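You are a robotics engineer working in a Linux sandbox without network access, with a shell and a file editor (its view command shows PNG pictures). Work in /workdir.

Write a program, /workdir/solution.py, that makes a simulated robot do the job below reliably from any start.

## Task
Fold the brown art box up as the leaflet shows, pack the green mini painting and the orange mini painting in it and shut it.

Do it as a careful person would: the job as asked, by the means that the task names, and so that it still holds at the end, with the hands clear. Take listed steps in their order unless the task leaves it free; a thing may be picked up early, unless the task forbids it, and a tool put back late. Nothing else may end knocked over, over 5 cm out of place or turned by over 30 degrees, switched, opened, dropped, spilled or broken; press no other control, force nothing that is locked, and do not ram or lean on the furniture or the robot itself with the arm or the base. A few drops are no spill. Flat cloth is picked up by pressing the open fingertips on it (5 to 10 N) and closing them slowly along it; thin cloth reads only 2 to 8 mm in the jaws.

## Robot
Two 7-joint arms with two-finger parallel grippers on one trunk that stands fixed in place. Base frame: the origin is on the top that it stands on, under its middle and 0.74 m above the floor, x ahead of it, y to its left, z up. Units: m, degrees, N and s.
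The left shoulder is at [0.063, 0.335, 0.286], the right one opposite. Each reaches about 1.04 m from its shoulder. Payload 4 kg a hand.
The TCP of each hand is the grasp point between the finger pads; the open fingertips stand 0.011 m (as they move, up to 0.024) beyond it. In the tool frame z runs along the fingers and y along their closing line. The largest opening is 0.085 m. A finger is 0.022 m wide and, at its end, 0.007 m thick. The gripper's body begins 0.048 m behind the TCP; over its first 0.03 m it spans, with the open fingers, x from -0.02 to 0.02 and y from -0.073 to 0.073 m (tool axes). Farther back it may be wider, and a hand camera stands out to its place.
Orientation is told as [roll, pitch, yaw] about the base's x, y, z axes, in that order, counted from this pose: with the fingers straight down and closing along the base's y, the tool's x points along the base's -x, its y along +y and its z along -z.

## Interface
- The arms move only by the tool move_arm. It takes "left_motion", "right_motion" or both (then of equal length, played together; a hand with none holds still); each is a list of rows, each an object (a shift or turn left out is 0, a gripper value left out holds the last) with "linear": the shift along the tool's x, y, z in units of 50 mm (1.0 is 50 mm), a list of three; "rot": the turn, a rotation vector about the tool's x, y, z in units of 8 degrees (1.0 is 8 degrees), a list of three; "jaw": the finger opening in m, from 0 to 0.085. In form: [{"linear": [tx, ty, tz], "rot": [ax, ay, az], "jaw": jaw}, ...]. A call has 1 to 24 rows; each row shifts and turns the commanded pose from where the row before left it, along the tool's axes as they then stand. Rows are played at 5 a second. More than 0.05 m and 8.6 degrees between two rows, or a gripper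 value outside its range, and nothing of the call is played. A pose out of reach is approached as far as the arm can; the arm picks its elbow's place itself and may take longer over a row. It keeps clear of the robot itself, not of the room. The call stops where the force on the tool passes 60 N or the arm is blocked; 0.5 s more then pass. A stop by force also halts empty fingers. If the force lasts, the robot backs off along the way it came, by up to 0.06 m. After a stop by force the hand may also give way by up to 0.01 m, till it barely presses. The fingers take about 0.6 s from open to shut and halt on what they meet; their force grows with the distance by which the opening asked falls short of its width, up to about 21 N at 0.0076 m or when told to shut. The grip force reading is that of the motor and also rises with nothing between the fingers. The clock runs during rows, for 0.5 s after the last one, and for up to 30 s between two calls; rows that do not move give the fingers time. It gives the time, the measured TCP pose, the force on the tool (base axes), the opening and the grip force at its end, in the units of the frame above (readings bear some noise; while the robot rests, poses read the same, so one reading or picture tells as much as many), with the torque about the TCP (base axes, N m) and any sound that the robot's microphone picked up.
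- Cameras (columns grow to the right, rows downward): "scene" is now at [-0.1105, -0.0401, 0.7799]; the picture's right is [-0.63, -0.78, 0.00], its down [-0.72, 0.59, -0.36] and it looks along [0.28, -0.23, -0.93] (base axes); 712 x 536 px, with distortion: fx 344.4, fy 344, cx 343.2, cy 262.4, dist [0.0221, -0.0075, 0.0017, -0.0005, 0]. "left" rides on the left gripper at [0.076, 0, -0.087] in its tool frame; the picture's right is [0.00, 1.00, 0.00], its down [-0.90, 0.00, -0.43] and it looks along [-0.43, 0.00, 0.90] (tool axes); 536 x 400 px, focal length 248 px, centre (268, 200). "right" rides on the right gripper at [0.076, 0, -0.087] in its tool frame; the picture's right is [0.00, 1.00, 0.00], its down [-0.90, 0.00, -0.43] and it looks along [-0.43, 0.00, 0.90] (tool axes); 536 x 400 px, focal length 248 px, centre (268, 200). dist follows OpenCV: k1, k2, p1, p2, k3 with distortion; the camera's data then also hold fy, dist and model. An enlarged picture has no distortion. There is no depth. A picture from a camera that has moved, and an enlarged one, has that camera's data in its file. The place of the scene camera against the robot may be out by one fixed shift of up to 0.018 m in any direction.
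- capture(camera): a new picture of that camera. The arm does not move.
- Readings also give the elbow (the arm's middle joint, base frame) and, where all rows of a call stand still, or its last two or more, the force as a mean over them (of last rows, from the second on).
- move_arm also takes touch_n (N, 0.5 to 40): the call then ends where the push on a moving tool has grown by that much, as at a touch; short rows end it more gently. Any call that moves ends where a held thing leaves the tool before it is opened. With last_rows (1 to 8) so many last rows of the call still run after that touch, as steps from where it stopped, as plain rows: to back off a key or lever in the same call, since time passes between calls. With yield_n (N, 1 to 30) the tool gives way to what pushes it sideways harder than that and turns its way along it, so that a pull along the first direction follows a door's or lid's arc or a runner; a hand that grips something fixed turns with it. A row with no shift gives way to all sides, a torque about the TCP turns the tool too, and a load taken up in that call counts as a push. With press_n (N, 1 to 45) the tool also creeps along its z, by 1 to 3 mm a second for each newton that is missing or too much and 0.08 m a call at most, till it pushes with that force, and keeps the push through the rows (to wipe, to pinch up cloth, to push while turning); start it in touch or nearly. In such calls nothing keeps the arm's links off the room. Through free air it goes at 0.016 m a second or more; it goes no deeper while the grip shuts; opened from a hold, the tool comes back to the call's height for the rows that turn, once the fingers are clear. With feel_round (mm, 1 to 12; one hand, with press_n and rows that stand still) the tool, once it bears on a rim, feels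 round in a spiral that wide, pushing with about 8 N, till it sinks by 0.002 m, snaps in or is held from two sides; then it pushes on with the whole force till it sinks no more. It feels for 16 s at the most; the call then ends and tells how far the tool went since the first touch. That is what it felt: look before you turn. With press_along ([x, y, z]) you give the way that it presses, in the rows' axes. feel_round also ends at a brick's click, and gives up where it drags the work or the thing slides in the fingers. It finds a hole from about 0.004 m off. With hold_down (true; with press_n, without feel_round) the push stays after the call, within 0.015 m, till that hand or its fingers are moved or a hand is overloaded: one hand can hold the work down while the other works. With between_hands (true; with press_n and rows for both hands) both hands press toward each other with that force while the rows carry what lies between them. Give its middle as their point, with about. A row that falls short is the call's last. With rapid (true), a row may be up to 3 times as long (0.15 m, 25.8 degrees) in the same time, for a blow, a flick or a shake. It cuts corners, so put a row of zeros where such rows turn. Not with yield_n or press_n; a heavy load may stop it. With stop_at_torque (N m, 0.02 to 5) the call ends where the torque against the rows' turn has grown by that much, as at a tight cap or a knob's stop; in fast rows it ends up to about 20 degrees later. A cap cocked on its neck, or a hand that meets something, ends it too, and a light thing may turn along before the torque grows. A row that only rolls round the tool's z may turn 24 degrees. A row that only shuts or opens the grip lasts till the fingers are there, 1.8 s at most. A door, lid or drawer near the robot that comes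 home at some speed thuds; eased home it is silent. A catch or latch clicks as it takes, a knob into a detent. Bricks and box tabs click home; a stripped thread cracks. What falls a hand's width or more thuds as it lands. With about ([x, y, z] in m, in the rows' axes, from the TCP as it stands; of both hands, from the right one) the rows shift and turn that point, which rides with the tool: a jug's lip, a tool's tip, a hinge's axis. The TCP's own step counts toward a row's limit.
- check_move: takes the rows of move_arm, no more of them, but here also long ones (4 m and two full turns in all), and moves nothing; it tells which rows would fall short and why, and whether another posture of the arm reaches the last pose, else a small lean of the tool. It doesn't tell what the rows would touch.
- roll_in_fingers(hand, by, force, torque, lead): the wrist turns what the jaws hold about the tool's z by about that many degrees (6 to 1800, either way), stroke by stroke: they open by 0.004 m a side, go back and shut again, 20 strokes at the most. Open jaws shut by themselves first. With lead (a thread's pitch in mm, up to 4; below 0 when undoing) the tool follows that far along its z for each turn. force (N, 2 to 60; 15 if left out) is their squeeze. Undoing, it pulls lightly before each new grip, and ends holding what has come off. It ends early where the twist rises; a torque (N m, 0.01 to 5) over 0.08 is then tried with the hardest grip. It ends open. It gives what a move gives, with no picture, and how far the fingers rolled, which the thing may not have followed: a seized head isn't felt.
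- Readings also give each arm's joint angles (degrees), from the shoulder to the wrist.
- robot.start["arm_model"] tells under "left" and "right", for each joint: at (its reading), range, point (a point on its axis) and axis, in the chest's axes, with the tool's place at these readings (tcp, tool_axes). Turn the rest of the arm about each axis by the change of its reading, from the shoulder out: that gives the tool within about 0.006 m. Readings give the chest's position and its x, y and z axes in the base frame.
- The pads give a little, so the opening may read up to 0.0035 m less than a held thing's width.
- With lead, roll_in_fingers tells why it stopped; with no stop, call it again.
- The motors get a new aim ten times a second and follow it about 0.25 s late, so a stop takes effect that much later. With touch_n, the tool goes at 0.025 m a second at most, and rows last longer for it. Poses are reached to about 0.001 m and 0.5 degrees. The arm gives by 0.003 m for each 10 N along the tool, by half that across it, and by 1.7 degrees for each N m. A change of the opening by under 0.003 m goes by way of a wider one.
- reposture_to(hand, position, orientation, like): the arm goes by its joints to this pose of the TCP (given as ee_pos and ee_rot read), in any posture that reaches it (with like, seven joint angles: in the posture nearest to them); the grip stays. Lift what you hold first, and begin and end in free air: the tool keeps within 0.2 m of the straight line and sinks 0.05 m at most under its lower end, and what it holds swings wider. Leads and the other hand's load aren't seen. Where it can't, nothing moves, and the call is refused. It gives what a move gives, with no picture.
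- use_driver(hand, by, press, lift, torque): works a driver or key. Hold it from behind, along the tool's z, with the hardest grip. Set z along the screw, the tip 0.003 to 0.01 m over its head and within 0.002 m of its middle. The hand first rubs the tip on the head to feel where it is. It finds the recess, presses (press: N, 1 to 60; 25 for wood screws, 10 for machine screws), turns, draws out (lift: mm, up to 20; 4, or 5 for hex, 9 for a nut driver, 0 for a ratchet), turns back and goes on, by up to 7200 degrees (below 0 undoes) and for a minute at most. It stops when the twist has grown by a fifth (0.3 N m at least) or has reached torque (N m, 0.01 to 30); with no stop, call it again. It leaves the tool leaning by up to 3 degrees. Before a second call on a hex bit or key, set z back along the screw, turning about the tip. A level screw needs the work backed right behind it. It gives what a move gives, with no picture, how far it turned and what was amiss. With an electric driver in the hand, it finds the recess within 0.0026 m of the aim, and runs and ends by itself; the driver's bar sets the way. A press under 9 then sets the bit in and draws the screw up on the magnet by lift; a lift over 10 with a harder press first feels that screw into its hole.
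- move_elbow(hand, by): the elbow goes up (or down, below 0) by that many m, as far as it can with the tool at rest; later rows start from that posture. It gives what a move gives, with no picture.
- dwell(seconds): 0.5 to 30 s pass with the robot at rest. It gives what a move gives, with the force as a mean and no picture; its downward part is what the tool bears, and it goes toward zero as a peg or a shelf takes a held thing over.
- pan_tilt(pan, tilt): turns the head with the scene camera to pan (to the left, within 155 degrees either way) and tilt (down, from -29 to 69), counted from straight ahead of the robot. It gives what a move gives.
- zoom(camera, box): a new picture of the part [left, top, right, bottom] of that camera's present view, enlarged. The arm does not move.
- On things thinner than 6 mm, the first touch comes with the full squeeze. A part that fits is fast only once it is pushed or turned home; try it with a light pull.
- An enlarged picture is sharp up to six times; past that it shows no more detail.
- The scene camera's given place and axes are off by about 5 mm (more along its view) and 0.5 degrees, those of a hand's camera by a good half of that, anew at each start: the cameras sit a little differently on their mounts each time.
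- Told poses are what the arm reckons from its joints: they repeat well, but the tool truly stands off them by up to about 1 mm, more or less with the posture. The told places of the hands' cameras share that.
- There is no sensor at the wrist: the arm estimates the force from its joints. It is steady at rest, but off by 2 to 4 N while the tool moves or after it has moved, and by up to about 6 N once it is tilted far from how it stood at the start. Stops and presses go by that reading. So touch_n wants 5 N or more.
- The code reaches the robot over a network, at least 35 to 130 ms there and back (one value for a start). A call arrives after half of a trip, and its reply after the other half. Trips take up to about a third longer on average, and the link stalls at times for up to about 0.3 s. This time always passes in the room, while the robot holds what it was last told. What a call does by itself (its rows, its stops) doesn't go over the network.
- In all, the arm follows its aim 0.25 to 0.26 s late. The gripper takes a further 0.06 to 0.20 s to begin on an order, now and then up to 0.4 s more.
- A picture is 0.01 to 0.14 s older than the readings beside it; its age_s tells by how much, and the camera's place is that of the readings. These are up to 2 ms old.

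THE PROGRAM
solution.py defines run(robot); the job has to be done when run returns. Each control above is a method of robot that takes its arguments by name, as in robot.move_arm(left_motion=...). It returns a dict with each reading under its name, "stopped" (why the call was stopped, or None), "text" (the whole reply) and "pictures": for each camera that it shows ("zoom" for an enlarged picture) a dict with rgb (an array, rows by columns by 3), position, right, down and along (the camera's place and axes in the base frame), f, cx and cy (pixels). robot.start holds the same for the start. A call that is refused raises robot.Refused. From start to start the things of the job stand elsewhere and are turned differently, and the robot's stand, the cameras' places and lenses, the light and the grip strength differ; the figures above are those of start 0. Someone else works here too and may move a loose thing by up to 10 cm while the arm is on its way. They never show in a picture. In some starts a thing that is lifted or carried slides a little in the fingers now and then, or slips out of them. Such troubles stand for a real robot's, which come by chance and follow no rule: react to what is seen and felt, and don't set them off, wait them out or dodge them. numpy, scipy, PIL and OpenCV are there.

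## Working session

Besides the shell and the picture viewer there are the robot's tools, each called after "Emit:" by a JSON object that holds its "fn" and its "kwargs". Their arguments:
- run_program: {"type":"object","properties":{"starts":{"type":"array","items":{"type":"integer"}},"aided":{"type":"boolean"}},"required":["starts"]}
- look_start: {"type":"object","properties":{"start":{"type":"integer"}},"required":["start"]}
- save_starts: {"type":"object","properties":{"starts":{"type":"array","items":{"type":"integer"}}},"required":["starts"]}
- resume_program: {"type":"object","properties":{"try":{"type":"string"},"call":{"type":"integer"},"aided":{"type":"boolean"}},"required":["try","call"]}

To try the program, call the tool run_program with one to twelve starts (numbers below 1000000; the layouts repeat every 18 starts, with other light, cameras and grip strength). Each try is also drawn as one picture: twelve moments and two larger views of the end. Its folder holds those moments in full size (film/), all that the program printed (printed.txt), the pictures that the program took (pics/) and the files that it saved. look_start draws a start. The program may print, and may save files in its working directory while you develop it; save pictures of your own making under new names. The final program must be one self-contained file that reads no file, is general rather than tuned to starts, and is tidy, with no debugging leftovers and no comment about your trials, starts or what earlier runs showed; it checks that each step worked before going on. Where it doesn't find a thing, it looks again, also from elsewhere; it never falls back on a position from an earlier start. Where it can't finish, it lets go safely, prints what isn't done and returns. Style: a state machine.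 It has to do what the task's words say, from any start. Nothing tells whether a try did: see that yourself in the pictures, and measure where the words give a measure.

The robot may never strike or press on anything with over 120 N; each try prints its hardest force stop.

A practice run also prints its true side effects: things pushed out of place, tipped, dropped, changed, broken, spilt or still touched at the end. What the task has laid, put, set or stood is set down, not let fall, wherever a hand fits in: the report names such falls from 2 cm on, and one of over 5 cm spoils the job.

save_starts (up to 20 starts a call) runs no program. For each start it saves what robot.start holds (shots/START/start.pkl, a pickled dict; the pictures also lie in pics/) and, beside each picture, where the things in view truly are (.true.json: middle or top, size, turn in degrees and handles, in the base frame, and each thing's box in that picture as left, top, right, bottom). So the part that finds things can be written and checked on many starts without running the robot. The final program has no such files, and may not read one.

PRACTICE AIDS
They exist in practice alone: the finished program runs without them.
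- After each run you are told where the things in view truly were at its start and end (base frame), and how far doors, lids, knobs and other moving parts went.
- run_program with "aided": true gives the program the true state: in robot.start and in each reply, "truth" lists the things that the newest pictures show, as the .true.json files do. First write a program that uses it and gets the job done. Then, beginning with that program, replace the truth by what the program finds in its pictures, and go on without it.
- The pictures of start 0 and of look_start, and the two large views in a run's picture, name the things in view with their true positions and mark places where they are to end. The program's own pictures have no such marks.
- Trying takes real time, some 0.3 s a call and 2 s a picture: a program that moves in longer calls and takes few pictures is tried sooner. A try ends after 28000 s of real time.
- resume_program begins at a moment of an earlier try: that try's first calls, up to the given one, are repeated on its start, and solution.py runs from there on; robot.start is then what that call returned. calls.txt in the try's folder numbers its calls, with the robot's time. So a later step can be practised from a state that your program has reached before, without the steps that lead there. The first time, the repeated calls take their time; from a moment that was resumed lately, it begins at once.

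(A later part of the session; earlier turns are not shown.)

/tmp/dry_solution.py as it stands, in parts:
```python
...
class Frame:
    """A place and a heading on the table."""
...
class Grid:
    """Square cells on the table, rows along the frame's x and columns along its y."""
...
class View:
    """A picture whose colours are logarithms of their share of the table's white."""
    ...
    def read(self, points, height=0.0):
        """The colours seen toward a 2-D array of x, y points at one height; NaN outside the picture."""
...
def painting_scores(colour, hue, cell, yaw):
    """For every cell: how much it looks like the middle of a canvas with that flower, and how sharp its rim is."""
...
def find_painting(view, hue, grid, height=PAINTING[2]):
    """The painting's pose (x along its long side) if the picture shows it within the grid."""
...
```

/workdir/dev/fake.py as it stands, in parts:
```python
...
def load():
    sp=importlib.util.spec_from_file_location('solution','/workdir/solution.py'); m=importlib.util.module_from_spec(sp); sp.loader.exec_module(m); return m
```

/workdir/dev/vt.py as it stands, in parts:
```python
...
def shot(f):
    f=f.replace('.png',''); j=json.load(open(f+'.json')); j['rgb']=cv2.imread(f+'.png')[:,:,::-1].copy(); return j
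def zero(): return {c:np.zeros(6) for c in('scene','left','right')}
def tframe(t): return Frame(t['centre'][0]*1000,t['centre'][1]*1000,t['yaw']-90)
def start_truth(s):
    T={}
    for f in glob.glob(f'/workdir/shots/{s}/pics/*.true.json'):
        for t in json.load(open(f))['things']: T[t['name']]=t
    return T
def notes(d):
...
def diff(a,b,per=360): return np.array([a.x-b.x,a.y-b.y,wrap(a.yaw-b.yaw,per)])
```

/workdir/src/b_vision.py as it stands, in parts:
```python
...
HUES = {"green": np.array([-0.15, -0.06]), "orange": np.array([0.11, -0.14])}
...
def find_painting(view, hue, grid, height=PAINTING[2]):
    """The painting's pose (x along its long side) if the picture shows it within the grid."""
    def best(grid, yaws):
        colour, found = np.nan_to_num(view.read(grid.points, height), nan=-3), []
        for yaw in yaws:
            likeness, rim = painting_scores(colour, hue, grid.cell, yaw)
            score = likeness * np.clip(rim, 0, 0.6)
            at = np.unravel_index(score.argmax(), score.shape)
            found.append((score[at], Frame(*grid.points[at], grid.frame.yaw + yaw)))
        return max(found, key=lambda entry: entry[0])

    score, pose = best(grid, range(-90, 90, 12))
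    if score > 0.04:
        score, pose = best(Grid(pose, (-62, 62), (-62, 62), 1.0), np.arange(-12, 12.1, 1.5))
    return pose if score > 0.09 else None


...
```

```bash
cd /workdir; cat src/f_job.py; for s in 8 11 2; do echo == $s; cut -c1-260 runs/041_start$s/log.txt; done
```

```text
# ---------------------------------------------------------------- room on the table

# Rectangles in the box frame: the flat blank, and what the fingers and a camera need around it.
BLANK = [((-268, -67), (162, 67)), ((-227, -107), (0, 107)), ((-114, -120), (119, 120))]
TRAY_ROOM = BLANK + [((-25, -152), (25, 152))]
LID_ROOM = [((-305, -80), (70, 80)), ((-230, -140), (-110, 140))]
BACK_ROOM = [((-270, -80), (70, 80))]
# For each stage: how far the box stands back from the table's edge, and the room that it needs
# clear of other things and of the robot's own posts.
STAGES = {
    "tray": (78, BLANK + [((-115, -165), (115, 165))], TRAY),
    "lid": (35, LID_ROOM, LID_ROOM + [((-385, -50), (-270, 50))]),
    "back": (35, BACK_ROOM, BACK_ROOM + [((-385, -45), (-270, 45))]),
}


def swung(box, angle):
    """The blank turned about the point that stays put when a front ear is pushed sideways."""
    return box.child(-190, 0, angle).child(190)


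def blank_course(box, angle, shift, share):
    """The room swept when the blank is dragged by a share of the shift, swung round, and dragged on."""
    def moved(by, k):
        frame = swung(box, by)
        return Frame(frame.x + k * shift[0], frame.y + k * shift[1], frame.yaw)

    stages = [(0, k) for k in np.linspace(0, share, 6)] + [(a, share) for a in np.linspace(0, angle, 6)]
    stages += [(angle, k) for k in np.linspace(share, 1, 6)]
    finger = moved(0, share).child(80, -np.sign(angle) * 132), [((-15, -12), (15, 12))]
    return [(moved(*stage), BLANK) for stage in stages] + [finger]


# ---------------------------------------------------------------- the job


class Job(Carrier):
    """The states. Each looks first, does what is still missing, and returns the name of the next one."""

    def site(self, setback, room, high_room):
        """The pose at the table's front edge, as near the robot's middle as may be, that leaves room to work."""
        choices = sorted(product(range(-115, -460, -5), range(0, -25, -3)), key=lambda c: -c[0] - 4 * c[1])
        for y, yaw in choices:
            frame = Frame(self.front_edge - setback, y, yaw)
            if room_gap([(frame, room)], self.clutter) > 25 and room_gap([(frame, high_room)], self.posts) > 4:
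                return frame
        raise Trouble("there is no room to fold the box")

    def make_room(self, view, room):
        """Move a painting that lies in the room out of it; returns whether one was in the way."""
        for hue, meant in self.paintings.items():
            seen = find_painting(view, hue, Grid(meant, (-160, 160), (-160, 160), 2.0))
            self.paintings[hue] = seen or meant
        for hue, painting in self.paintings.items():
            if room_gap(room, painting_points(painting)) < 6:
                self.park(hue, room)
                return True
        return False

    def park(self, hue, room):
        self.rest()
        later = [(self.sites["tray"], BLANK), (self.sites["lid"], LID_ROOM), (self.sites["back"], BACK_ROOM), (self.sites["pack"], BACK_ROOM)]
        plan = self.plan_parking(hue, room + later + [(self.box, BACK_ROOM if self.tray() else BLANK)])
        if self.hover(hue, plan[0]):
            self.carry(hue, *plan)
        self.rest("left")

    def survey(self):
        """Find the blank, calibrate the right and the scene camera on it, and take stock of the table."""
        self.rest()
        scene = self.look("scene")
        rough = search_box(scene, Frame(250, -250), {}, 400, 60)
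        for y in (rough.y, -150, -400):
            views = [self.look_down("right", 300, y, camera) for camera in (-90, 90)]
            self.box = rough if y == rough.y else search_box(views[0], Frame(250, y), {}, 300, 60)
            self.box = self.fit(views, calibrate=True)
            if self.box:
                break
        else:
            raise Trouble("the box was not found")
        error = self.box.origin - fit_box([scene], rough, {})[0].origin
        if np.linalg.norm(error) < 30:
            self.mounts["scene"][:3] += error @ scene.place()[1]
        self.front_edge = np.mean([table_edges(view)[0] for view in views])
        self.right_edge = table_edges(scene)[1]
        table = Grid(BASE, (0, self.front_edge), (self.right_edge, 420), 4.0)
        known = silhouette(scene, self.box, {}) + silhouette(scene, rough, {})
        self.clutter = table.points[::2, ::2][clutter(scene, table, known)[::2, ::2] > 0]
        self.sites = {stage: self.site(*needs) for stage, needs in STAGES.items()}
        self.sites["pack"] = self.sites["back"].child(-58)
        for hue in SLOTS:
            self.find_loose(hue)
        return "place_blank"

    def place_blank(self):
        """Bring the blank to the table's front edge, with its front wall hanging over."""
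        view = self.inspect()
        angle = wrap(self.sites["tray"].yaw - self.box.yaw)
        angle *= abs(angle) > 4
        shift = (self.sites["tray"].origin - swung(self.box, angle).origin)[:2]
        if not angle and abs(shift[0]) < 6 and abs(shift[1]) < 9:
            return "calibrate_left"

        def merit(share):
            course = blank_course(self.box, angle, shift, share)
            reach = np.linalg.norm(course[-1][0].origin[:2] - SHOULDER["right"])
            spared = sum(room_gap(course, painting_points(painting)) > 8 for painting in self.paintings.values())
            return min(room_gap(course, self.clutter), 30), min(reach, 230), spared, -share

        share = max((0, 0.25, 0.5, 0.75, 1), key=merit) if angle else 1
        room = blank_course(self.box, angle, shift, share)[:None if angle else -1] + [(self.sites["tray"], TRAY_ROOM)]
        if self.make_room(view, room):
            return "place_blank"
        if angle and share * np.linalg.norm(shift) < 15:
            self.swing(np.clip(angle, -25, 25))
            self.box = swung(self.box, np.clip(angle, -25, 25))
        else:
            shift *= min(share, 150 / np.linalg.norm(shift))
            self.drag(shift)
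            self.box = Frame(*self.box.origin[:2] + 0.9 * shift, self.box.yaw)
        return "place_blank"

    def calibrate_left(self):
        """Calibrate the left camera on the blank, and make the left arm agree with the right one about it."""
        self.rest("right")
        views = [self.look_down("left", self.box.x, self.box.y, camera) for camera in (-90, 90)]
        seen = self.fit(views, calibrate=True)
        if not seen:
            raise Trouble("the left camera did not find the box")
        self.withdraw()
        self.inspect()
        error = self.box.origin - seen.origin
        if np.linalg.norm(error) > 6:
            return "place_blank"
        self.arms.bias["left"] += error
        self.arms.aim["left"] = self.arms.aim["left"]._replace(p=self.arms.aim["left"].p + error)
        return "raise_sides"

    def overbend(self, name, x, wanted, room):
        """Check that a panel rests at about the wanted angle, and bend it if not; returns whether it did."""
        view = self.inspect(x, {name: (0, 100)})
        if self.folds[name] > wanted - 9:
            return True
        if not self.make_room(view, [(self.box, room)]):
            over = 150 if "side" in name else 154 if "wing" in name else 105
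            self.crease(name, over, {150: 5, 154: 3, 105: 0}[over])
            self.folds[name] = wanted
        return False

    def raise_sides(self):
        for hand in SIDE:
            if f"{hand} side" not in self.finished:
                self.folds.update({f"{hand} front ear": -20, f"{hand} back ear": -20})
                if self.overbend(f"{hand} side", 0, 87, TRAY_ROOM):
                    self.finished.add(f"{hand} side")
                    self.folds[f"{hand} side"] = 88
                return "raise_sides"
        return "tuck_ears"

    def tuck_ears(self):
        ears = {(hand, end): f"{hand} {name} ear" for hand in SIDE for end, name in ((1, "front"), (-1, "back"))}
        self.inspect(0, {name: (-35, 90) for name in ears.values()})
        for hand in ("right", "left"):
            ends = [end for end in (-SIDE[hand], SIDE[hand]) if self.folds[ears[hand, end]] < -3]
            if ends:
                self.fold_ears(hand, ends)
                self.folds.update({ears[hand, end]: 89 for end in ends})
                return "tuck_ears"
        self.folds.update({name: 89 for name in ears.values()})
        self.arms.sounds = ""
        return "lock_front"

    def lock_front(self):
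        """Raise the front wall, fold the inner wall down over the ears and click its tabs into the floor."""
        self.inspect(0, {"front wall": (0, 92)})
        angle = self.folds["front wall"]
        if angle < 28:
            self.curl_front()
            self.folds.update({"front wall": 52, "wall top": 56, "inner wall": 15})
        elif angle < 82:
            self.gather_front()
            self.click_tabs()
            self.folds.update({"front wall": 89, "wall top": 83, "inner wall": 96})
        elif self.arms.sounds.count("click") < 2 and "second push" not in self.finished:
            self.finished.add("second push")
            self.approach(self.on_card(BACK_HOLD, 60), self.astride_front(70, 30))
            self.press(BACK_HOLD, 25)
            self.click_tabs()
        else:
            self.folds["front wall"] = 89
            return "move_forward"
        return "lock_front"

    def slide_to(self, goal, room):
        """Check that the tray stands at the goal, and slide it there if not; returns whether it did."""
        view = self.inspect(-60)
        if np.linalg.norm(goal.origin - self.box.origin) < 8 and abs(wrap(goal.yaw - self.box.yaw)) < 3:
            return True
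        ends = [(frame.x, frame.y, frame.yaw) for frame in (self.box, goal)]
        if not self.make_room(view, [(Frame(*stage), BLANK[:2]) for stage in np.linspace(*ends, 5)] + [(goal, room)]):
            self.slide(goal)
        return False

    def move_forward(self):
        """Bring the lid within both arms' reach."""
        return "crease_lid" if self.slide_to(self.sites["lid"], LID_ROOM) else "move_forward"

    def crease_lid(self):
        """Bend the flap and the wings while the lid still lies flat; the flap is then a handle."""
        for name, wanted in (("flap", 58), ("left wing", 90), ("right wing", 90)):
            if name not in self.finished:
                if self.overbend(name, -150, wanted, LID_ROOM):
                    self.finished.add(name)
                return "crease_lid"
        return "move_inward"

    def move_inward(self):
        """Bring the box, now narrower, within the left arm's reach."""
        return "raise_back" if self.slide_to(self.sites["back"], BACK_ROOM) else "move_inward"

    def raise_back(self):
        self.inspect(-60, {"back wall": (0, 90)})
        if self.folds["back wall"] > 35:
            return "move_back"
        self.stand_back()
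        self.folds.update({"back wall": 44, "lid": 3})
        return "raise_back"

    def move_back(self):
        """Stand the box wholly on the table."""
        return "pack" if self.slide_to(self.sites["pack"], BACK_ROOM) else "move_back"

    def pack(self):
        view = self.inspect()
        for hue, y in SLOTS.items():
            seen = find_painting(view, hue, Grid(self.box, (-80, 80), (-90, 90), 2.0), CARD + PAINTING[2])
            if seen and np.all(np.abs(self.box.to_local(painting_points(seen)) - (-4, 0)) < (57, 69)):
                self.paintings[hue] = seen
                continue
            if hue in self.finished:
                self.finished.discard(hue)
                self.find_loose(hue)
            self.rest()
            plan = self.plan_packing(hue, self.paintings[hue], self.box)
            if not plan:
                self.park(hue, [])
            elif self.hover(hue, plan[0]):
                self.finished.add(hue)
                self.carry(hue, *plan, floor=CARD)
                if y < 0:
                    self.nudge(plan[0], y, AGAINST_WALL)
            return "pack"
        return "shut"

    def shut(self):
        self.inspect()
        self.shut_lid()
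        self.folds.update({"back wall": 89, "lid": 91, "flap": 88})
        return "check_shut"

    def check_shut(self):
        """Look from the side at whether the lid stays down with the hands away."""
        self.withdraw()
        self.arms.wait(3)
        self.inspect(0, {"lid": (30, 93)})
        if self.folds["lid"] < 86:
            return "shut"
        self.rest()
        return "done"

    def let_go(self):
        """Set down whatever is held, open the fingers and lift the hands off the work."""
        arms = self.arms
        hand, arms.carrying = arms.carrying, None
        arms.aim = {side: arms.pose(side) for side in SIDE}
        if hand and arms.opening(hand) > 10:
            arms.go(hand, raised(arms.aim[hand], 5 - arms.aim[hand].p[2]), step=4, touch_n=6)
        arms.move({side: [arms.aim[side]._replace(jaw=min(85, arms.opening(side) + 10))] * 3 for side in SIDE})
        arms.move({side: [raised(arms.aim[side], max(0, 170 - arms.aim[side].p[2]))] for side in SIDE}, step=25)
        self.rest("right")
        self.rest("left")


# Each state, how often it may be entered, and what is left undone if the job ends there.
STATES = {
    "survey": (3, "finding the things"),
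    "place_blank": (20, "laying the blank ready"),
    "calibrate_left": (4, "laying the blank ready"),
    "raise_sides": (12, "raising the sides"),
    "tuck_ears": (8, "folding the ears in"),
    "lock_front": (8, "locking the front wall"),
    "move_forward": (8, "folding the lid"),
    "crease_lid": (16, "folding the lid"),
    "move_inward": (6, "raising the back wall"),
    "raise_back": (5, "raising the back wall"),
    "move_back": (6, "packing the paintings"),
    "pack": (14, "packing the paintings"),
    "shut": (4, "shutting the lid"),
    "check_shut": (5, "shutting the lid"),
}


def run(robot):
    job, state, entries = Job(robot), "survey", Counter()
    while state != "done" and entries[state] < STATES[state][0]:
        entries[state] += 1
        try:
            state = getattr(job, state)()
        except (Trouble, robot.Refused) as trouble:
            print(f"Trouble in {state}: {trouble}")
            try:
                job.let_go()
            except (Trouble, robot.Refused) as second:
                print(f"Trouble in letting go: {second}")
    if state == "done":
        print("The box is folded, packed and shut.")
    else:
        undone = [task for _, task in list(STATES.values())[list(STATES).index(state):]]
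        print("Not done:", ", ".join(dict.fromkeys(undone)))
== 8
survey call 0 t 0
   edges 456.0 -656.0 {'tray': (378.0, -195.0) mm, 0.0 degrees, 'lid': (421.0, -160.0) mm, 0.0 degrees, 'back': (421.0, -115.0) mm, 0.0 degrees, 'pack': (363.0, -115.0) mm, 0.0 degrees} {'green': (150.6, -577.3) mm, -21.0 degrees, 'orange': (244.0, -82.0) mm, 
place_blank call 12 t 22
   saw 278.5,-409.3,-7.5 | true  box 279,-410,-8 t0 o(245,-82,8,-14,t0)
   carry orange Grip(hand='right', turn=0, camera=0, lean=0) (244.0, -81.8) mm, -13.5 degrees -> (250.0, -608.0) mm, -13.5 degrees | true  box 279,-410,-8 t0 o(245,-82,8,-14,t0)
   stopped stopped in row 11 (right hand): the force on the tool changed by as much as was asked; the place_blank:1218>make_room:1162>park:1171>carry:1486>carry:1080>lower_load:1063
place_blank call 31 t 65
   saw 278.7,-409.3,-7.5 | true  box 279,-410,-8 t0 o(251,-608,8,-14,t0)
   swing 7.5
place_blank call 37 t 76
   saw 279.7,-383.4,-0.3 | true  box 280,-384,0 t0 o(251,-608,8,-14,t0)
   drag [ 69.4 133. ]
place_blank call 43 t 88
   saw 321.3,-292.7,8.4 | true  box 323,-294,8 t0 o(251,-608,8,-14,t0)
   swing -8.4
place_blank call 49 t 99
   saw 322.0,-320.9,0.6 | true  box 322,-322,1 t0 o(251,-608,8,-14,t0)
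   drag [ 56.  125.9]
place_blank call 55 t 110
   saw 362.7,-220.7,8.3 | true rs=1 ls=1 box 364,-222,8 t0 o(251,-608,8,-14,t0)
   swing -8.3
place_blank call 61 t 122
   saw 363.2,-246.2,0.5 | true rs=1 box 364,-247,0 t0 o(251,-608,8,-14,t0)
   drag [14.8 51.2]
place_blank call 67 t 131
   saw 374.8,-208.6,2.3 | true rs=1 box 376,-210,2 t0 o(251,-608,8,-14,t0)
   drag [ 3.2 13.6]
place_blank call 73 t 138
   saw 377.1,-200.0,2.8 | true rs=1 box 378,-201,3 t0 o(251,-608,8,-14,t0)
calibrate_left call 75 t 140
   saw 377.9,-199.6,2.9 | true rs=1 box 378,-201,3 t0 g(151,-579,8,-20,t0) o(251,-608,8,-14,t0)
   bias [-2.1 -0.1  0. ] [ 2.2  1.  -0.3 -0.4  0.1 -0. ]
raise_sides call 85 t 162
end t 162
== 11
survey call 0 t 0
   edges 406.0 -406.0 {'tray': (328.0, -115.0) mm, 0.0 degrees, 'lid': (371.0, -120.0) mm, 0.0 degrees, 'back': (371.0, -115.0) mm, 0.0 degrees, 'pack': (313.0, -115.0) mm, 0.0 degrees} {'green': (158.2, -293.0) mm, -79.5 degrees, 'orange': (271.9, 169.0) mm, 
place_blank call 8 t 14
   saw 244.7,-113.4,-39.8 | true  box 245,-114,-40 t0 g(158,-295,8,-79,t0) o(271,168,8,11,t0)
   carry green Grip(hand='left', turn=90, camera=0, lean=15) (161.9, -296.3) mm, -79.5 degrees -> (350.0, 102.0) mm, -79.5 degrees | true  box 245,-114,-40 t0 g(158,-295,8,-79,t0) o(271,168,8,11,t0)
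   stopped stopped in row 11 (left hand): the force on the tool changed by as much as was asked; the  place_blank:1218>make_room:1162>park:1171>carry:1486>carry:1080>lower_load:1063
place_blank call 27 t 55
   saw 244.9,-113.3,-39.8 | true  box 245,-114,-40 t0 g(346,101,8,-79,t0) o(271,168,8,11,t0)
   drag [  39.1 -123.2]
place_blank call 33 t 68
   saw 275.3,-210.8,-43.0 | true  box 275,-211,-43 t0 g(346,101,8,-79,t0) o(271,168,8,11,t0)
   drag [  1.7 -33.8]
place_blank call 39 t 76
   saw 276.4,-237.9,-44.3 | true  box 276,-239,-44 t0 g(346,101,8,-79,t0) o(271,168,8,11,t0)
   swing 25.0
place_blank call 46 t 89
   saw 316.0,-166.0,-19.7 | true  box 316,-167,-20 t0 g(346,101,8,-79,t0) o(271,168,8,11,t0)
   swing 19.7
place_blank call 52 t 102
   saw 326.6,-101.2,-0.4 | true  box 326,-102,-1 t0 g(346,101,8,-79,t0) o(271,168,8,11,t0)
   drag [  1.4 -13.8]
place_blank call 58 t 112
   saw 329.4,-109.8,-0.8 | true  box 329,-111,-1 t0 g(346,101,8,-79,t0) o(271,168,8,11,t0)
calibrate_left call 60 t 114
   saw 329.1,-109.7,-0.8 | true  box 329,-111,-1 t0 g(346,101,8,-79,t0) o(271,168,8,11,t0)
   bias [-0.1  2.6  0. ] [-1.8  1.4  3.8 -0.2  0.2  0.1]
raise_sides call 70 t 139
end t 139
== 2
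survey call 0 t 0
   edges 406.0 -412.0 {'tray': (328.0, -115.0) mm, 0.0 degrees, 'lid': (371.0, -120.0) mm, 0.0 degrees, 'back': (371.0, -115.0) mm, 0.0 degrees, 'pack': (313.0, -115.0) mm, 0.0 degrees} {'green': (256.7, -346.7) mm, -37.5 degrees, 'orange': (177.0, 124.1) mm, 
place_blank call 9 t 16
   saw 231.9,-122.0,30.3 | true  box 233,-123,30 t0 g(259,-344,8,-37,t0) o(178,122,8,5,t0)
   drag [35.1 51.4]
place_blank call 15 t 30
   saw 256.8,-80.9,31.5 | true rs=1 ls=1 box 257,-82,32 t0 g(259,-344,8,-37,t0) o(178,122,8,5,t0)
   drag [10.8 16.3]
place_blank call 21 t 38
   saw 264.1,-69.6,31.8 | true rs=1 ls=1 box 265,-71,32 t0 g(259,-344,8,-37,t0) o(178,122,8,5,t0)
   swing -25.0
place_blank call 28 t 53
   saw 287.6,-148.5,7.6 | true rs=1 box 288,-149,8 t0 g(259,-344,8,-37,t0) o(178,122,8,5,t0)
   swing -7.6
place_blank call 34 t 66
   saw 289.5,-173.3,0.4 | true rs=1 box 289,-174,0 t0 g(259,-344,8,-37,t0) o(178,122,8,5,t0)
   drag [38.5 58.3]
place_blank call 40 t 76
   saw 317.8,-125.7,3.4 | true rs=1 ls=1 box 319,-127,3 t0 g(259,-344,8,-37,t0) o(178,122,8,5,t0)
   drag [10.2 10.7]
place_blank call 46 t 84
   saw 324.3,-119.1,3.8 | true rs=1 ls=1 box 325,-120,4 t0 g(259,-344,8,-37,t0) o(178,122,8,5,t0)
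calibrate_left call 48 t 86
   saw 324.4,-119.0,3.8 | true rs=1 ls=1 box 325,-120,4 t0 g(259,-344,8,-37,t0) o(178,122,8,5,t0)
   bias [-0.9  0.4  0. ] [-1.8 -2.9  3.5 -0.2 -0.   0. ]
raise_sides call 59 t 109
end t 109
```

```bash
cd /workdir; ls runs/041_start0 | head -80; awk '$1>=71 && $1<=101' runs/041_start0/moves.txt | cut -c1-240; sed -n 70,101p runs/041_start0/calls.txt | cut -c1-150
```

```text
calls.txt
film
film.png
log.txt
moves.txt
note_001.json
note_002.json
note_003.json
note_004.json
note_005.json
note_006.json
note_007.json
note_008.json
note_009.json
note_010.json
note_011.json
note_012.json
note_013.json
note_014.json
note_015.json
note_016.json
note_017.json
note_018.json
note_019.json
note_020.json
note_021.json
note_022.json
note_023.json
note_024.json
note_025.json
note_026.json
note_027.json
note_028.json
note_029.json
note_030.json
note_031.json
note_032.json
note_033.json
note_034.json
note_035.json
note_036.json
note_037.json
note_038.json
note_039.json
note_040.json
note_041.json
note_042.json
note_043.json
note_044.json
note_045.json
pics
printed.txt
solution.py
state_0000.pkl
state_0008.pkl
state_0015.pkl
state_0028.pkl
state_0046.pkl
state_0054.pkl
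state_0071.pkl
state_0081.pkl
state_0092.pkl
state_0101.pkl
state_0110.pkl
state_0118.pkl
state_0127.pkl
state_0135.pkl
state_0144.pkl
state_0153.pkl
state_0161.pkl
state_0171.pkl
state_0180.pkl
state_0191.pkl
state_0199.pkl
71 131 place_blank:1218>make_room:1162>park:1171>carry:1486>carry:1089 | l [400.  380.6 260.8] F[ 0.3  0.  -0.6] w85.1 | r [356.3  79.7  94.8] F[1.9 1.6 0.1] w58.4
72 134 place_blank:1203>inspect:1483>inspect:640>look_down:604>travel:235 | l [400.  380.5 260.8] F[ 0.3  0.  -0.7] w85.1 | r [ 227.7 -245.1  229.1] F[0.1 1.  0.6] w85.1
73 135 place_blank:1203>inspect:1483>inspect:640>look_down:604>travel:240 | l [400.  380.7 260.8] F[ 0.5 -0.3 -0.5] w85.1 | r [ 229.7 -244.2  231.2] F[0.3 1.5 0.3] w85.1
75 140 place_blank:1218>make_room:1162>park:1167>rest:608>travel:235 | l [400.  380.7 260.8] F[ 0.2 -0.4 -0.4] w85.1 | r [ 422.1 -558.4  261.3] F[ 0.6 -0.1 -0.9] w85.1
76 142 place_blank:1218>make_room:1162>park:1167>rest:608>travel:240 | l [400.  380.6 260.8] F[ 0.4 -0.3 -0.6] w85.1 | r [ 419.5 -560.1  261.4] F[-0.3  2.7 -1.4] w85.1
79 148 place_blank:1218>make_room:1162>park:1170>hover:1048>travel:235 | l [309.1  61.  111.4] F[ 1.  -0.7  0.3] w85.1 | r [ 419.6 -560.   261.4] F[-0.6  2.3 -1. ] w85.1
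81 154 place_blank:1218>make_room:1162>park:1172>rest:608>travel:235 | l [399.9 380.4 262.1] F[ 0.  -1.6  0.6] w85.1 | r [ 419.6 -560.   261.4] F[-0.9 -0.1 -0.6] w85.1
82 157 place_blank:1203>inspect:1483>inspect:640>look_down:604>travel:235 | l [400.1 380.  261.9] F[ 0.6 -1.1  0.2] w85.1 | r [ 226.8 -246.3  231. ] F[ 0.6 -0.5  0.3] w85.1
83 157 place_blank:1203>inspect:1483>inspect:640>look_down:604>travel:240 | l [400.2 379.9 262. ] F[ 0.9 -1.2  0.1] w85.1 | r [ 230.3 -244.1  230.6] F[ 2.2 -0.1  0. ] w85.1
85 162 place_blank:1218>make_room:1162>park:1167>rest:608>travel:235 | l [400.1 380.  261.9] F[ 0.9 -0.8  0.5] w85.1 | r [ 421.4 -558.7  261.4] F[ 1.2  0.5 -0.1] w85.1
86 164 place_blank:1218>make_room:1162>park:1167>rest:608>travel:240 | l [400.2 380.  261.9] F[ 1.  -0.7  0.6] w85.1 | r [ 419.2 -560.8  261.3] F[-0.4  3.2 -0.3] w85.1
89 170 place_blank:1218>make_room:1162>park:1170>hover:1048>travel:235 | l [306.4  61.3 113. ] F[ 0.1 -0.4  1.2] w85.1 | r [ 419.2 -560.8  261.3] F[1.1 1.8 0. ] w85.1
91 176 place_blank:1218>make_room:1162>park:1172>rest:608>travel:235 | l [399.5 380.1 263.3] F[ 0.3  0.2 -0.5] w85.1 | r [ 419.2 -560.9  261.3] F[0.6 1.3 0.2] w85.1
92 177 place_blank:1218>make_room:1162>park:1172>rest:608>travel:240 | l [399.9 379.7 260.9] F[ 0.4 -0.1 -0.9] w85.1 | r [ 419.2 -560.8  261.3] F[0.9 1.4 0.2] w85.1
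93 180 place_blank:1203>inspect:1483>inspect:640>look_down:604>travel:235 | l [399.9 379.6 261. ] F[ 0.7  0.2 -1.5] w85.1 | r [ 228.  -246.3  231. ] F[3.1 1.7 0. ] w85.1
94 180 place_blank:1203>inspect:1483>inspect:640>look_down:604>travel:240 | l [399.9 379.7 261. ] F[ 0.7  0.1 -1.3] w85.1 | r [ 229.6 -244.9  231. ] F[2.1 1.  0.2] w85.1
96 185 place_blank:1218>make_room:1162>park:1167>rest:608>travel:235 | l [399.9 379.5 261. ] F[ 1.3 -0.2 -1.2] w85.1 | r [ 420.  -560.7  260.6] F[0.6 1.5 0.7] w85.1
99 191 place_blank:1218>make_room:1162>park:1170>hover:1048>travel:235 | l [305.9  60.4 111.6] F[ 0.   0.1 -1.3] w85.1 | r [ 420.1 -560.2  260.4] F[-0.2  0.4 -2.7] w85.1
101 197 place_blank:1218>make_room:1162>park:1172>rest:608>travel:235 | l [400.1 380.4 262.4] F[-0.2 -0.6 -1.4] w85.1 | r [ 420.1 -560.2  260.3] F[0.5 0.5 0.4] w85.1
70 129.8 s move_arm
71 130.9 s move_arm
72 134.0 s move_arm
73 134.8 s move_arm
74 134.9 s capture
75 139.9 s move_arm
76 141.5 s move_arm
77 141.9 s check_move
78 142.0 s check_move
79 147.5 s move_arm
80 147.6 s capture
81 153.5 s move_arm
82 156.7 s move_arm
83 157.4 s move_arm
84 157.5 s capture
85 162.4 s move_arm
86 163.9 s move_arm
87 164.3 s check_move
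88 164.4 s check_move
89 169.7 s move_arm
90 169.8 s capture
91 175.8 s move_arm
92 176.6 s move_arm
93 179.6 s move_arm
94 180.3 s move_arm
95 180.4 s capture
96 184.8 s move_arm
97 185.1 s check_move
98 185.2 s check_move
99 190.6 s move_arm
100 190.6 s capture
101 196.6 s move_arm
```

```bash
cd /workdir; python3 -c "
import pickle
for n in (71,81,92,101,110):
    d=pickle.load(open(f'runs/041_start0/state_{n:04d}.pkl','rb')); print(n,d['paintings'],d['box'])
"; ls runs/041_start0/pics | head -40 | tr '\n' ' '; cat dev/vt.py; cat dev/mont.py; grep -l hover runs/041_start0/note_*.json | head
```

```text
71 {'green': (350.0, 82.0, -201.0), 'orange': (250.0, 82.0, 96.0)} (230.23117058926078, -255.15846864271668, 24.030786899748676)
81 {'green': (354.0886764260313, 83.85071316979322, -201.0), 'orange': (250.0, 82.0, 96.0)} (230.36023658799851, -255.61720738510712, 23.998382027803018)
92 {'green': (353.32081319482063, 83.56956897959984, -201.0), 'orange': (250.0, 82.0, 96.0)} (230.31059926023855, -255.47432146557423, 24.005056169101977)
101 {'green': (353.87704379713506, 83.66252495829478, -201.0), 'orange': (250.0, 82.0, 96.0)} (230.26857494109498, -255.405936203613, 24.020838227651836)
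110 {'green': (353.52103429995555, 84.08808766466939, -201.0), 'orange': (250.0, 82.0, 96.0)} (230.19282984309098, -255.37726554925436, 24.02705336859789)
000_left.json 000_left.png 000_right.json 000_right.png 000_scene.json 000_scene.png 003_scene.json 003_scene.png 005_right.json 005_right.png 008_right.json 008_right.png 009_scene.json 009_scene.png 010_scene.json 010_scene.png 013_right.json 013_right.png 019_right.json 019_right.png 021_right.json 021_right.png 028_left.json 028_left.png 038_right.json 038_right.png 044_left.json 044_left.png 061_right.json 061_right.png 068_right.json 068_right.png 071_right.json 071_right.png 077_right.json 077_right.png 093_right.json 093_right.png 100_left.json 100_left.png "offline helpers for the vision code"
import sys,glob,json,pickle,time,os
src=''.join(open(f).read() for f in sorted(glob.glob('/workdir/src/[ab]_*.py')))
exec(src)
np.set_printoptions(precision=2,suppress=True,linewidth=200)
def shot(f):
    f=f.replace('.png',''); j=json.load(open(f+'.json')); j['rgb']=cv2.imread(f+'.png')[:,:,::-1].copy(); return j
def zero(): return {c:np.zeros(6) for c in('scene','left','right')}
def tframe(t): return Frame(t['centre'][0]*1000,t['centre'][1]*1000,t['yaw']-90)
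def start_truth(s):
    T={}
    for f in glob.glob(f'/workdir/shots/{s}/pics/*.true.json'):
        for t in json.load(open(f))['things']: T[t['name']]=t
    return T
def notes(d):
    "pictures of a run with their notes"
    P=[(f,np.array(json.load(open(f[:-4]+'.json'))['position'])) for f in sorted(glob.glob(d+'/pics/*.png'))]; out=[]; k=0
    P=[p for p in P if '/000_' not in p[0]]
    for n in sorted(glob.glob(d+'/note_*.json')):
        n=json.load(open(n))
        while k<len(P) and (np.abs(P[k][1]-n['position']).max()>2e-4): k+=1
        if k==len(P): break
        n['file']=P[k][0]; n['T']={t['name'].replace('brown art box ',''):t for t in n['truth'] or []}; out.append(n); k+=1
    return out
def diff(a,b,per=360): return np.array([a.x-b.x,a.y-b.y,wrap(a.yaw-b.yaw,per)])
import sys,cv2,numpy as np,os
out=sys.argv[1]; cols=int(sys.argv[2]); sc=float(sys.argv[3]); fs=sys.argv[4:]
ims=[]
for f in fs:
    im=cv2.imread(f); h=int(400*sc); w=int(536*sc)
    s=min(h/im.shape[0],w/im.shape[1]); im=cv2.resize(im,None,fx=s,fy=s,interpolation=cv2.INTER_AREA if s<1 else cv2.INTER_CUBIC)
    c=np.zeros((h,w,3),np.uint8); c[:min(h,im.shape[0]),:min(w,im.shape[1])]=im[:h,:w]
    cv2.putText(c,os.path.basename(f)[:-4],(4,14),0,0.5,(0,255,255),1); ims.append(c)
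while len(ims)%cols: ims.append(ims[0]*0)
cv2.imwrite(out,np.vstack([np.hstack(ims[i:i+cols]) for i in range(0,len(ims),cols)]))
runs/041_start0/note_007.json
runs/041_start0/note_009.json
runs/041_start0/note_011.json
runs/041_start0/note_013.json
runs/041_start0/note_015.json
runs/041_start0/note_017.json
runs/041_start0/note_019.json
runs/041_start0/note_021.json
runs/041_start0/note_023.json
runs/041_start0/note_025.json
```

```bash
cd /workdir; python3 - <<'E'
exec(open('dev/vt.py').read())
for n in notes('runs/041_start0')[:16]: print(n['call'],n['file'][-16:],n['where'][-60:])
E
python3 dev/mont.py /tmp/m.png 2 1.3 runs/041_start0/pics/{100_left,093_right,028_left,071_right}.png
```

```text
2 cs/003_scene.png survey:1177>look:595
4 cs/005_right.png survey:1180>look_down:605>look:595
6 cs/008_right.png survey:1180>look_down:605>look:595
7 cs/009_scene.png survey:1198>find_loose:654>look:595
8 cs/010_scene.png survey:1198>find_loose:654>look:595
10 cs/013_right.png e_blank:1203>inspect:1483>inspect:640>look_down:605>look:595
15 cs/019_right.png lace_blank:1218>make_room:1162>park:1170>hover:1049>look:595
17 cs/021_right.png e_blank:1203>inspect:1483>inspect:640>look_down:605>look:595
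22 ics/028_left.png lace_blank:1218>make_room:1162>park:1170>hover:1049>look:595
30 cs/038_right.png e_blank:1203>inspect:1483>inspect:640>look_down:605>look:595
35 ics/044_left.png lace_blank:1218>make_room:1162>park:1170>hover:1049>look:595
48 cs/061_right.png e_blank:1203>inspect:1483>inspect:640>look_down:605>look:595
54 cs/068_right.png lace_blank:1218>make_room:1162>park:1170>hover:1049>look:595
56 cs/071_right.png e_blank:1203>inspect:1483>inspect:640>look_down:605>look:595
61 cs/077_right.png lace_blank:1218>make_room:1162>park:1170>hover:1049>look:595
74 cs/093_right.png e_blank:1203>inspect:1483>inspect:640>look_down:605>look:595
```

View /tmp/m.png

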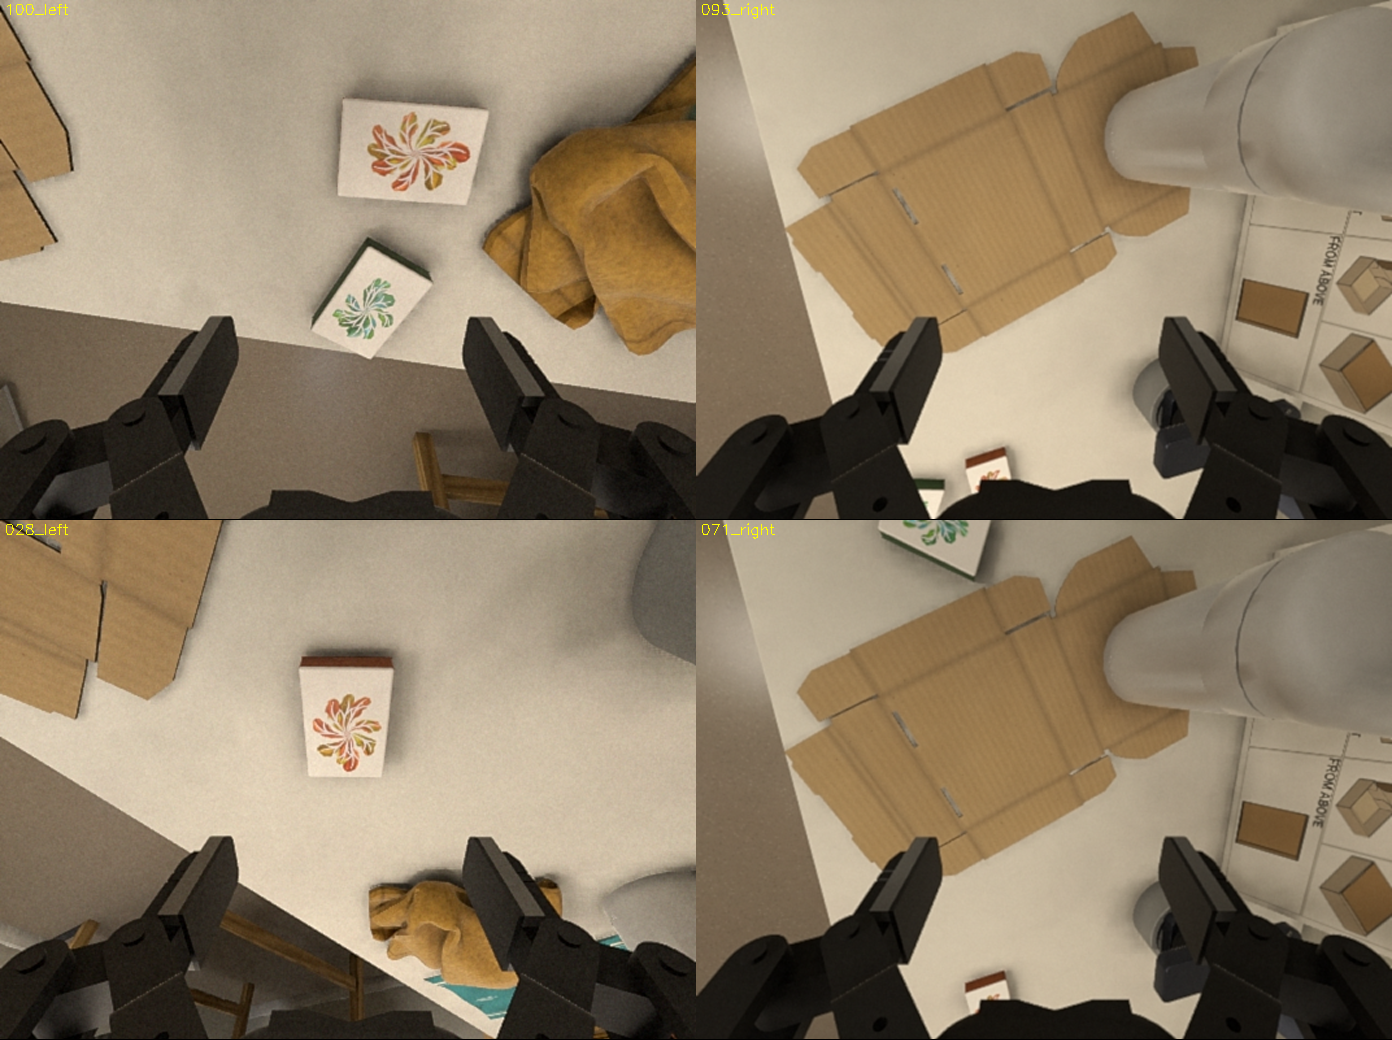

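```bash
cd /workdir; python3 - <<'E'
exec(open('dev/vt.py').read())
d=pickle.load(open('runs/041_start0/state_0081.pkl','rb'))
v=View('right',shot('runs/041_start0/pics/093_right'),d['mounts'])
for h,p in d['paintings'].items():
    f=find_painting(v,h,Grid(Frame(*p),(-160,160),(-160,160),2.0)); print(h,p,f)
    if f:
        g=Grid(f,(-100,100),(-100,100),1.0); c=np.nan_to_num(v.read(g.points,16),nan=-3)
        l,r=painting_scores(c,h,1.0,0); print(l[100,100],r[100,100])
        cv2.imwrite(f'/tmp/{h}.png',cv2.resize(np.clip(np.exp(c)*220,0,255).astype(np.uint8)[:,:,::-1],None,fx=3,fy=3))
E
```

```text
green (354.0886764260313, 83.85071316979322, -201.0) (309.0, 60.2) mm, -259.5 degrees
0.5175333683003751 0.5420327
orange (250.0, 82.0, 96.0) None
```

View /tmp/green.png

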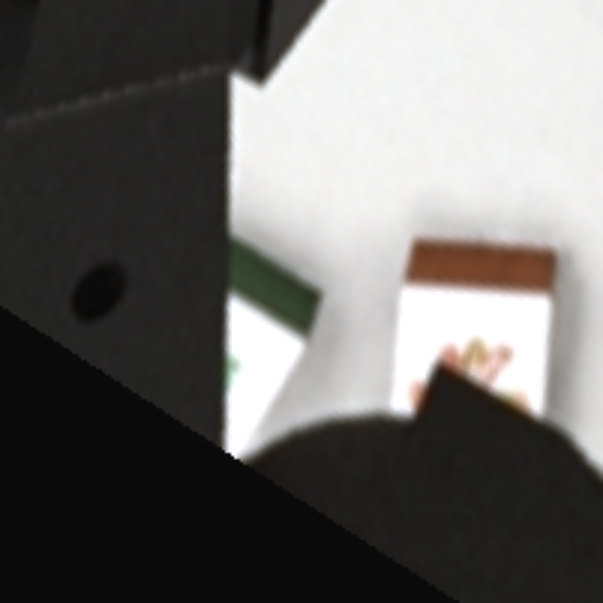

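```bash
cd /workdir; cat > dev/pt.py <<'E'
"painting detector over all noted pictures of the given runs"
import sys
exec(open('/workdir/dev/vt.py').read())
from multiprocessing import Pool
cv2.setNumThreads(1)
def job(a):
    f,cam,T,mounts,where=a; v=View(cam,shot(f),mounts); out=[]
    for h in HUES:
        t=T.get(h+' mini painting')
        if not t: continue
        tf=tframe(t); z=t['centre'][2]*1000+8
        s=find_painting(v,h,Grid(tf,(-170,170),(-170,170),2.0),z)
        out.append((f[-30:],h,where,None if s is None else diff(s,tf,180),getattr(find_painting,'score',0)))
    return out
if __name__=='__main__':
    A=[]
    for d in sys.argv[1:]:
        if d=='shots':
            for s in range(18):
                for f in glob.glob(f'/workdir/shots/{s}/pics/*scene.png'): A.append((f,'scene',start_truth(s),zero(),'start'))
            continue
        st=sorted(glob.glob(d+'/state_*.pkl')); m=pickle.load(open(st[-1],'rb'))['mounts'] if st else zero(); T={}
        for n in notes(d):
            T={**T,**n['T']}; A.append((n['file'],n['cam'],T,m,'hover' if 'hover' in n['where'] else n['cam']))
    R=sum(Pool(8).map(job,A),[])
    from collections import defaultdict
    S=defaultdict(list)
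    for f,h,w,e,sc in R:
        bad=e is not None and (np.hypot(*e[:2])>(25 if w in('scene','start') else 6) or abs(e[2])>8)
        S[w,'none' if e is None else 'BAD' if bad else 'ok'].append(sc)
        if bad or (e is None and w in('hover','start')): print(f,h,w,e,round(sc,3))
    for k,v in sorted(S.items()): print(k,len(v),np.percentile(v,[0,10,50,100]))
E
nproc; sed -i 's/^    return pose if score > 0.09 else None/    find_painting.score = score\n&/' src/b_vision.py; time python3 dev/pt.py shots runs/041_start{0,2,8,11} runs/040_start{0,4,9,11,13,15}
```

```text
2Traceback (most recent call last):
  File "/workdir/dev/pt.py", line 24, in <module>
    T={**T,**n['T']}; A.append((n['file'],n['cam'],T,m,'hover' if 'hover' in n['where'] else n['cam']))
                                                                             ~^^^^^^^^^
KeyError: 'where'

real	0m0.525s
user	0m0.592s
sys	0m0.061s
```

```bash
cd /workdir; sed -i "s/in n\['where'\]/in n.get('where','')/; s/Pool(8)/Pool(2)/" dev/pt.py; time python3 dev/pt.py shots runs/041_start{0,2,8,11} runs/040_start{0,4,9,11,13,15}
```

```text
dir/shots/4/pics/000_scene.png green start [-14.94   2.96 -90.  ] 0.294
dir/shots/4/pics/000_scene.png orange start [-12.62  -0.79 -90.  ] 0.177
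dir/shots/8/pics/000_scene.png green start None 0.048
dir/shots/9/pics/000_scene.png green start None 0.0
ir/shots/14/pics/000_scene.png green start None 0.057
ir/shots/17/pics/000_scene.png green start [ 3.32 24.84  0.  ] 0.313
ir/shots/17/pics/000_scene.png orange start [ 2.36 25.35  0.  ] 0.283
/041_start0/pics/019_right.png green hover [ 15.62   6.63 -90.  ] 0.269
/041_start0/pics/019_right.png orange hover [-29.17 -34.5   -3.  ] 0.09
s/041_start0/pics/028_left.png green hover None 0.0
s/041_start0/pics/044_left.png green hover None 0.0
s/041_start0/pics/044_left.png orange hover [ 18.56  -1.22 -90.  ] 0.224
/041_start0/pics/068_right.png orange hover None 0.0
/041_start0/pics/077_right.png green hover [ 15.62   6.63 -90.  ] 0.262
/041_start0/pics/077_right.png orange hover None 0.0
/041_start0/pics/093_right.png green right [-41.79 -20.6  -58.5 ] 0.245
/041_start0/pics/105_right.png green right [-43.66 -19.88 -58.5 ] 0.232
/041_start0/pics/118_right.png green right [-45.01 -21.1  -58.5 ] 0.234
s/041_start0/pics/124_left.png orange hover [ 12.56  14.39 -90.  ] 0.197
/041_start0/pics/128_right.png green right [-43.22 -24.33 -58.5 ] 0.306
s/041_start0/pics/134_left.png orange hover [ 12.56  14.39 -90.  ] 0.197
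/041_start0/pics/138_right.png green right [-43.48 -23.37 -58.5 ] 0.27
s/041_start0/pics/144_left.png orange hover [ 12.56  14.39 -90.  ] 0.196
/041_start0/pics/148_right.png green right [-44.37 -21.75 -58.5 ] 0.275
s/041_start0/pics/154_left.png orange hover [ 12.56  14.39 -90.  ] 0.19
/041_start0/pics/158_right.png green right [-43.39 -20.2  -58.5 ] 0.345
/041_start0/pics/168_right.png green right [-42.5  -21.82 -58.5 ] 0.343
/041_start0/pics/178_right.png green right [-42.96 -24.66 -58.5 ] 0.37
/041_start0/pics/188_right.png green right [-43.14 -21.81 -58.5 ] 0.349
/041_start0/pics/197_right.png green right [-41.79 -20.6  -58.5 ] 0.311
/041_start0/pics/208_right.png green right [-41.79 -20.6  -58.5 ] 0.316
/041_start0/pics/218_right.png green right [-42.25 -23.43 -58.5 ] 0.402
/041_start0/pics/230_right.png green right [-42.33 -25.95 -58.5 ] 0.346
s/041_start0/pics/235_left.png orange hover [ 12.56  14.39 -90.  ] 0.199
/041_start0/pics/239_right.png green right [-42.07 -26.92 -58.5 ] 0.363
s/041_start0/pics/244_left.png orange hover [ 12.56  14.39 -90.  ] 0.191
/041_start2/pics/054_right.png orange right [ 13.43  17.64 -67.5 ] 0.139
s/041_start2/pics/067_left.png orange left [ 12.9   13.17 -88.5 ] 0.136
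/041_start2/pics/076_right.png orange right [ 11.73  15.08 -90.  ] 0.122
/041_start8/pics/014_right.png orange right [ 12.61   9.22 -88.5 ] 0.228
/041_start8/pics/027_right.png green hover None 0.0
s/041_start8/pics/102_left.png green left [ 9.4  -3.42  9.  ] 0.142
/041_start11/pics/021_left.png orange hover None 0.0
/040_start0/pics/005_right.png orange right [-4.91  3.44  0.  ] 0.341
/040_start0/pics/018_right.png green right [ 11.16   6.27 -90.  ] 0.259
/040_start0/pics/024_right.png orange right [ 16.88  -2.05 -90.  ] 0.217
/040_start4/pics/003_scene.png green scene [-14.94   2.96 -90.  ] 0.29
/040_start4/pics/003_scene.png orange scene [-12.62  -0.79 -90.  ] 0.181
/040_start4/pics/005_right.png orange right [-14.32   6.08 -90.  ] 0.253
/040_start4/pics/008_right.png green right [-11.23  16.08  36.  ] 0.125
/040_start4/pics/025_right.png orange right [ -5.33 -16.17 -90.  ] 0.221
040_start11/pics/005_right.png orange right [-3.2   6.52  0.  ] 0.313
040_start13/pics/009_right.png green right [ 0.92 -7.15 30.  ] 0.14
040_start15/pics/005_right.png orange right [ 5.41 -6.22  0.  ] 0.298
('hover', 'BAD') 10 [0.09 0.18 0.2  0.27]
('hover', 'none') 6 [0. 0. 0. 0.]
('hover', 'ok') 28 [0.31 0.36 0.43 0.46]
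('left', 'BAD') 2 [0.14 0.14 0.14 0.14]
('left', 'none') 7 [0.   0.   0.   0.01]
('left', 'ok') 5 [0.32 0.33 0.36 0.38]
('right', 'BAD') 27 [0.12 0.14 0.28 0.4 ]
('right', 'none') 84 [0.   0.   0.   0.09]
('right', 'ok') 39 [0.15 0.29 0.34 0.4 ]
('scene', 'BAD') 2 [0.18 0.19 0.24 0.29]
('scene', 'none') 5 [0.   0.   0.03 0.04]
('scene', 'ok') 31 [0.24 0.25 0.3  0.37]
('start', 'BAD') 4 [0.18 0.21 0.29 0.31]
('start', 'none') 3 [0.   0.01 0.05 0.06]
('start', 'ok') 29 [0.24 0.25 0.3  0.37]
real	1m14.463s
user	2m24.970s
sys	0m0.196s
```

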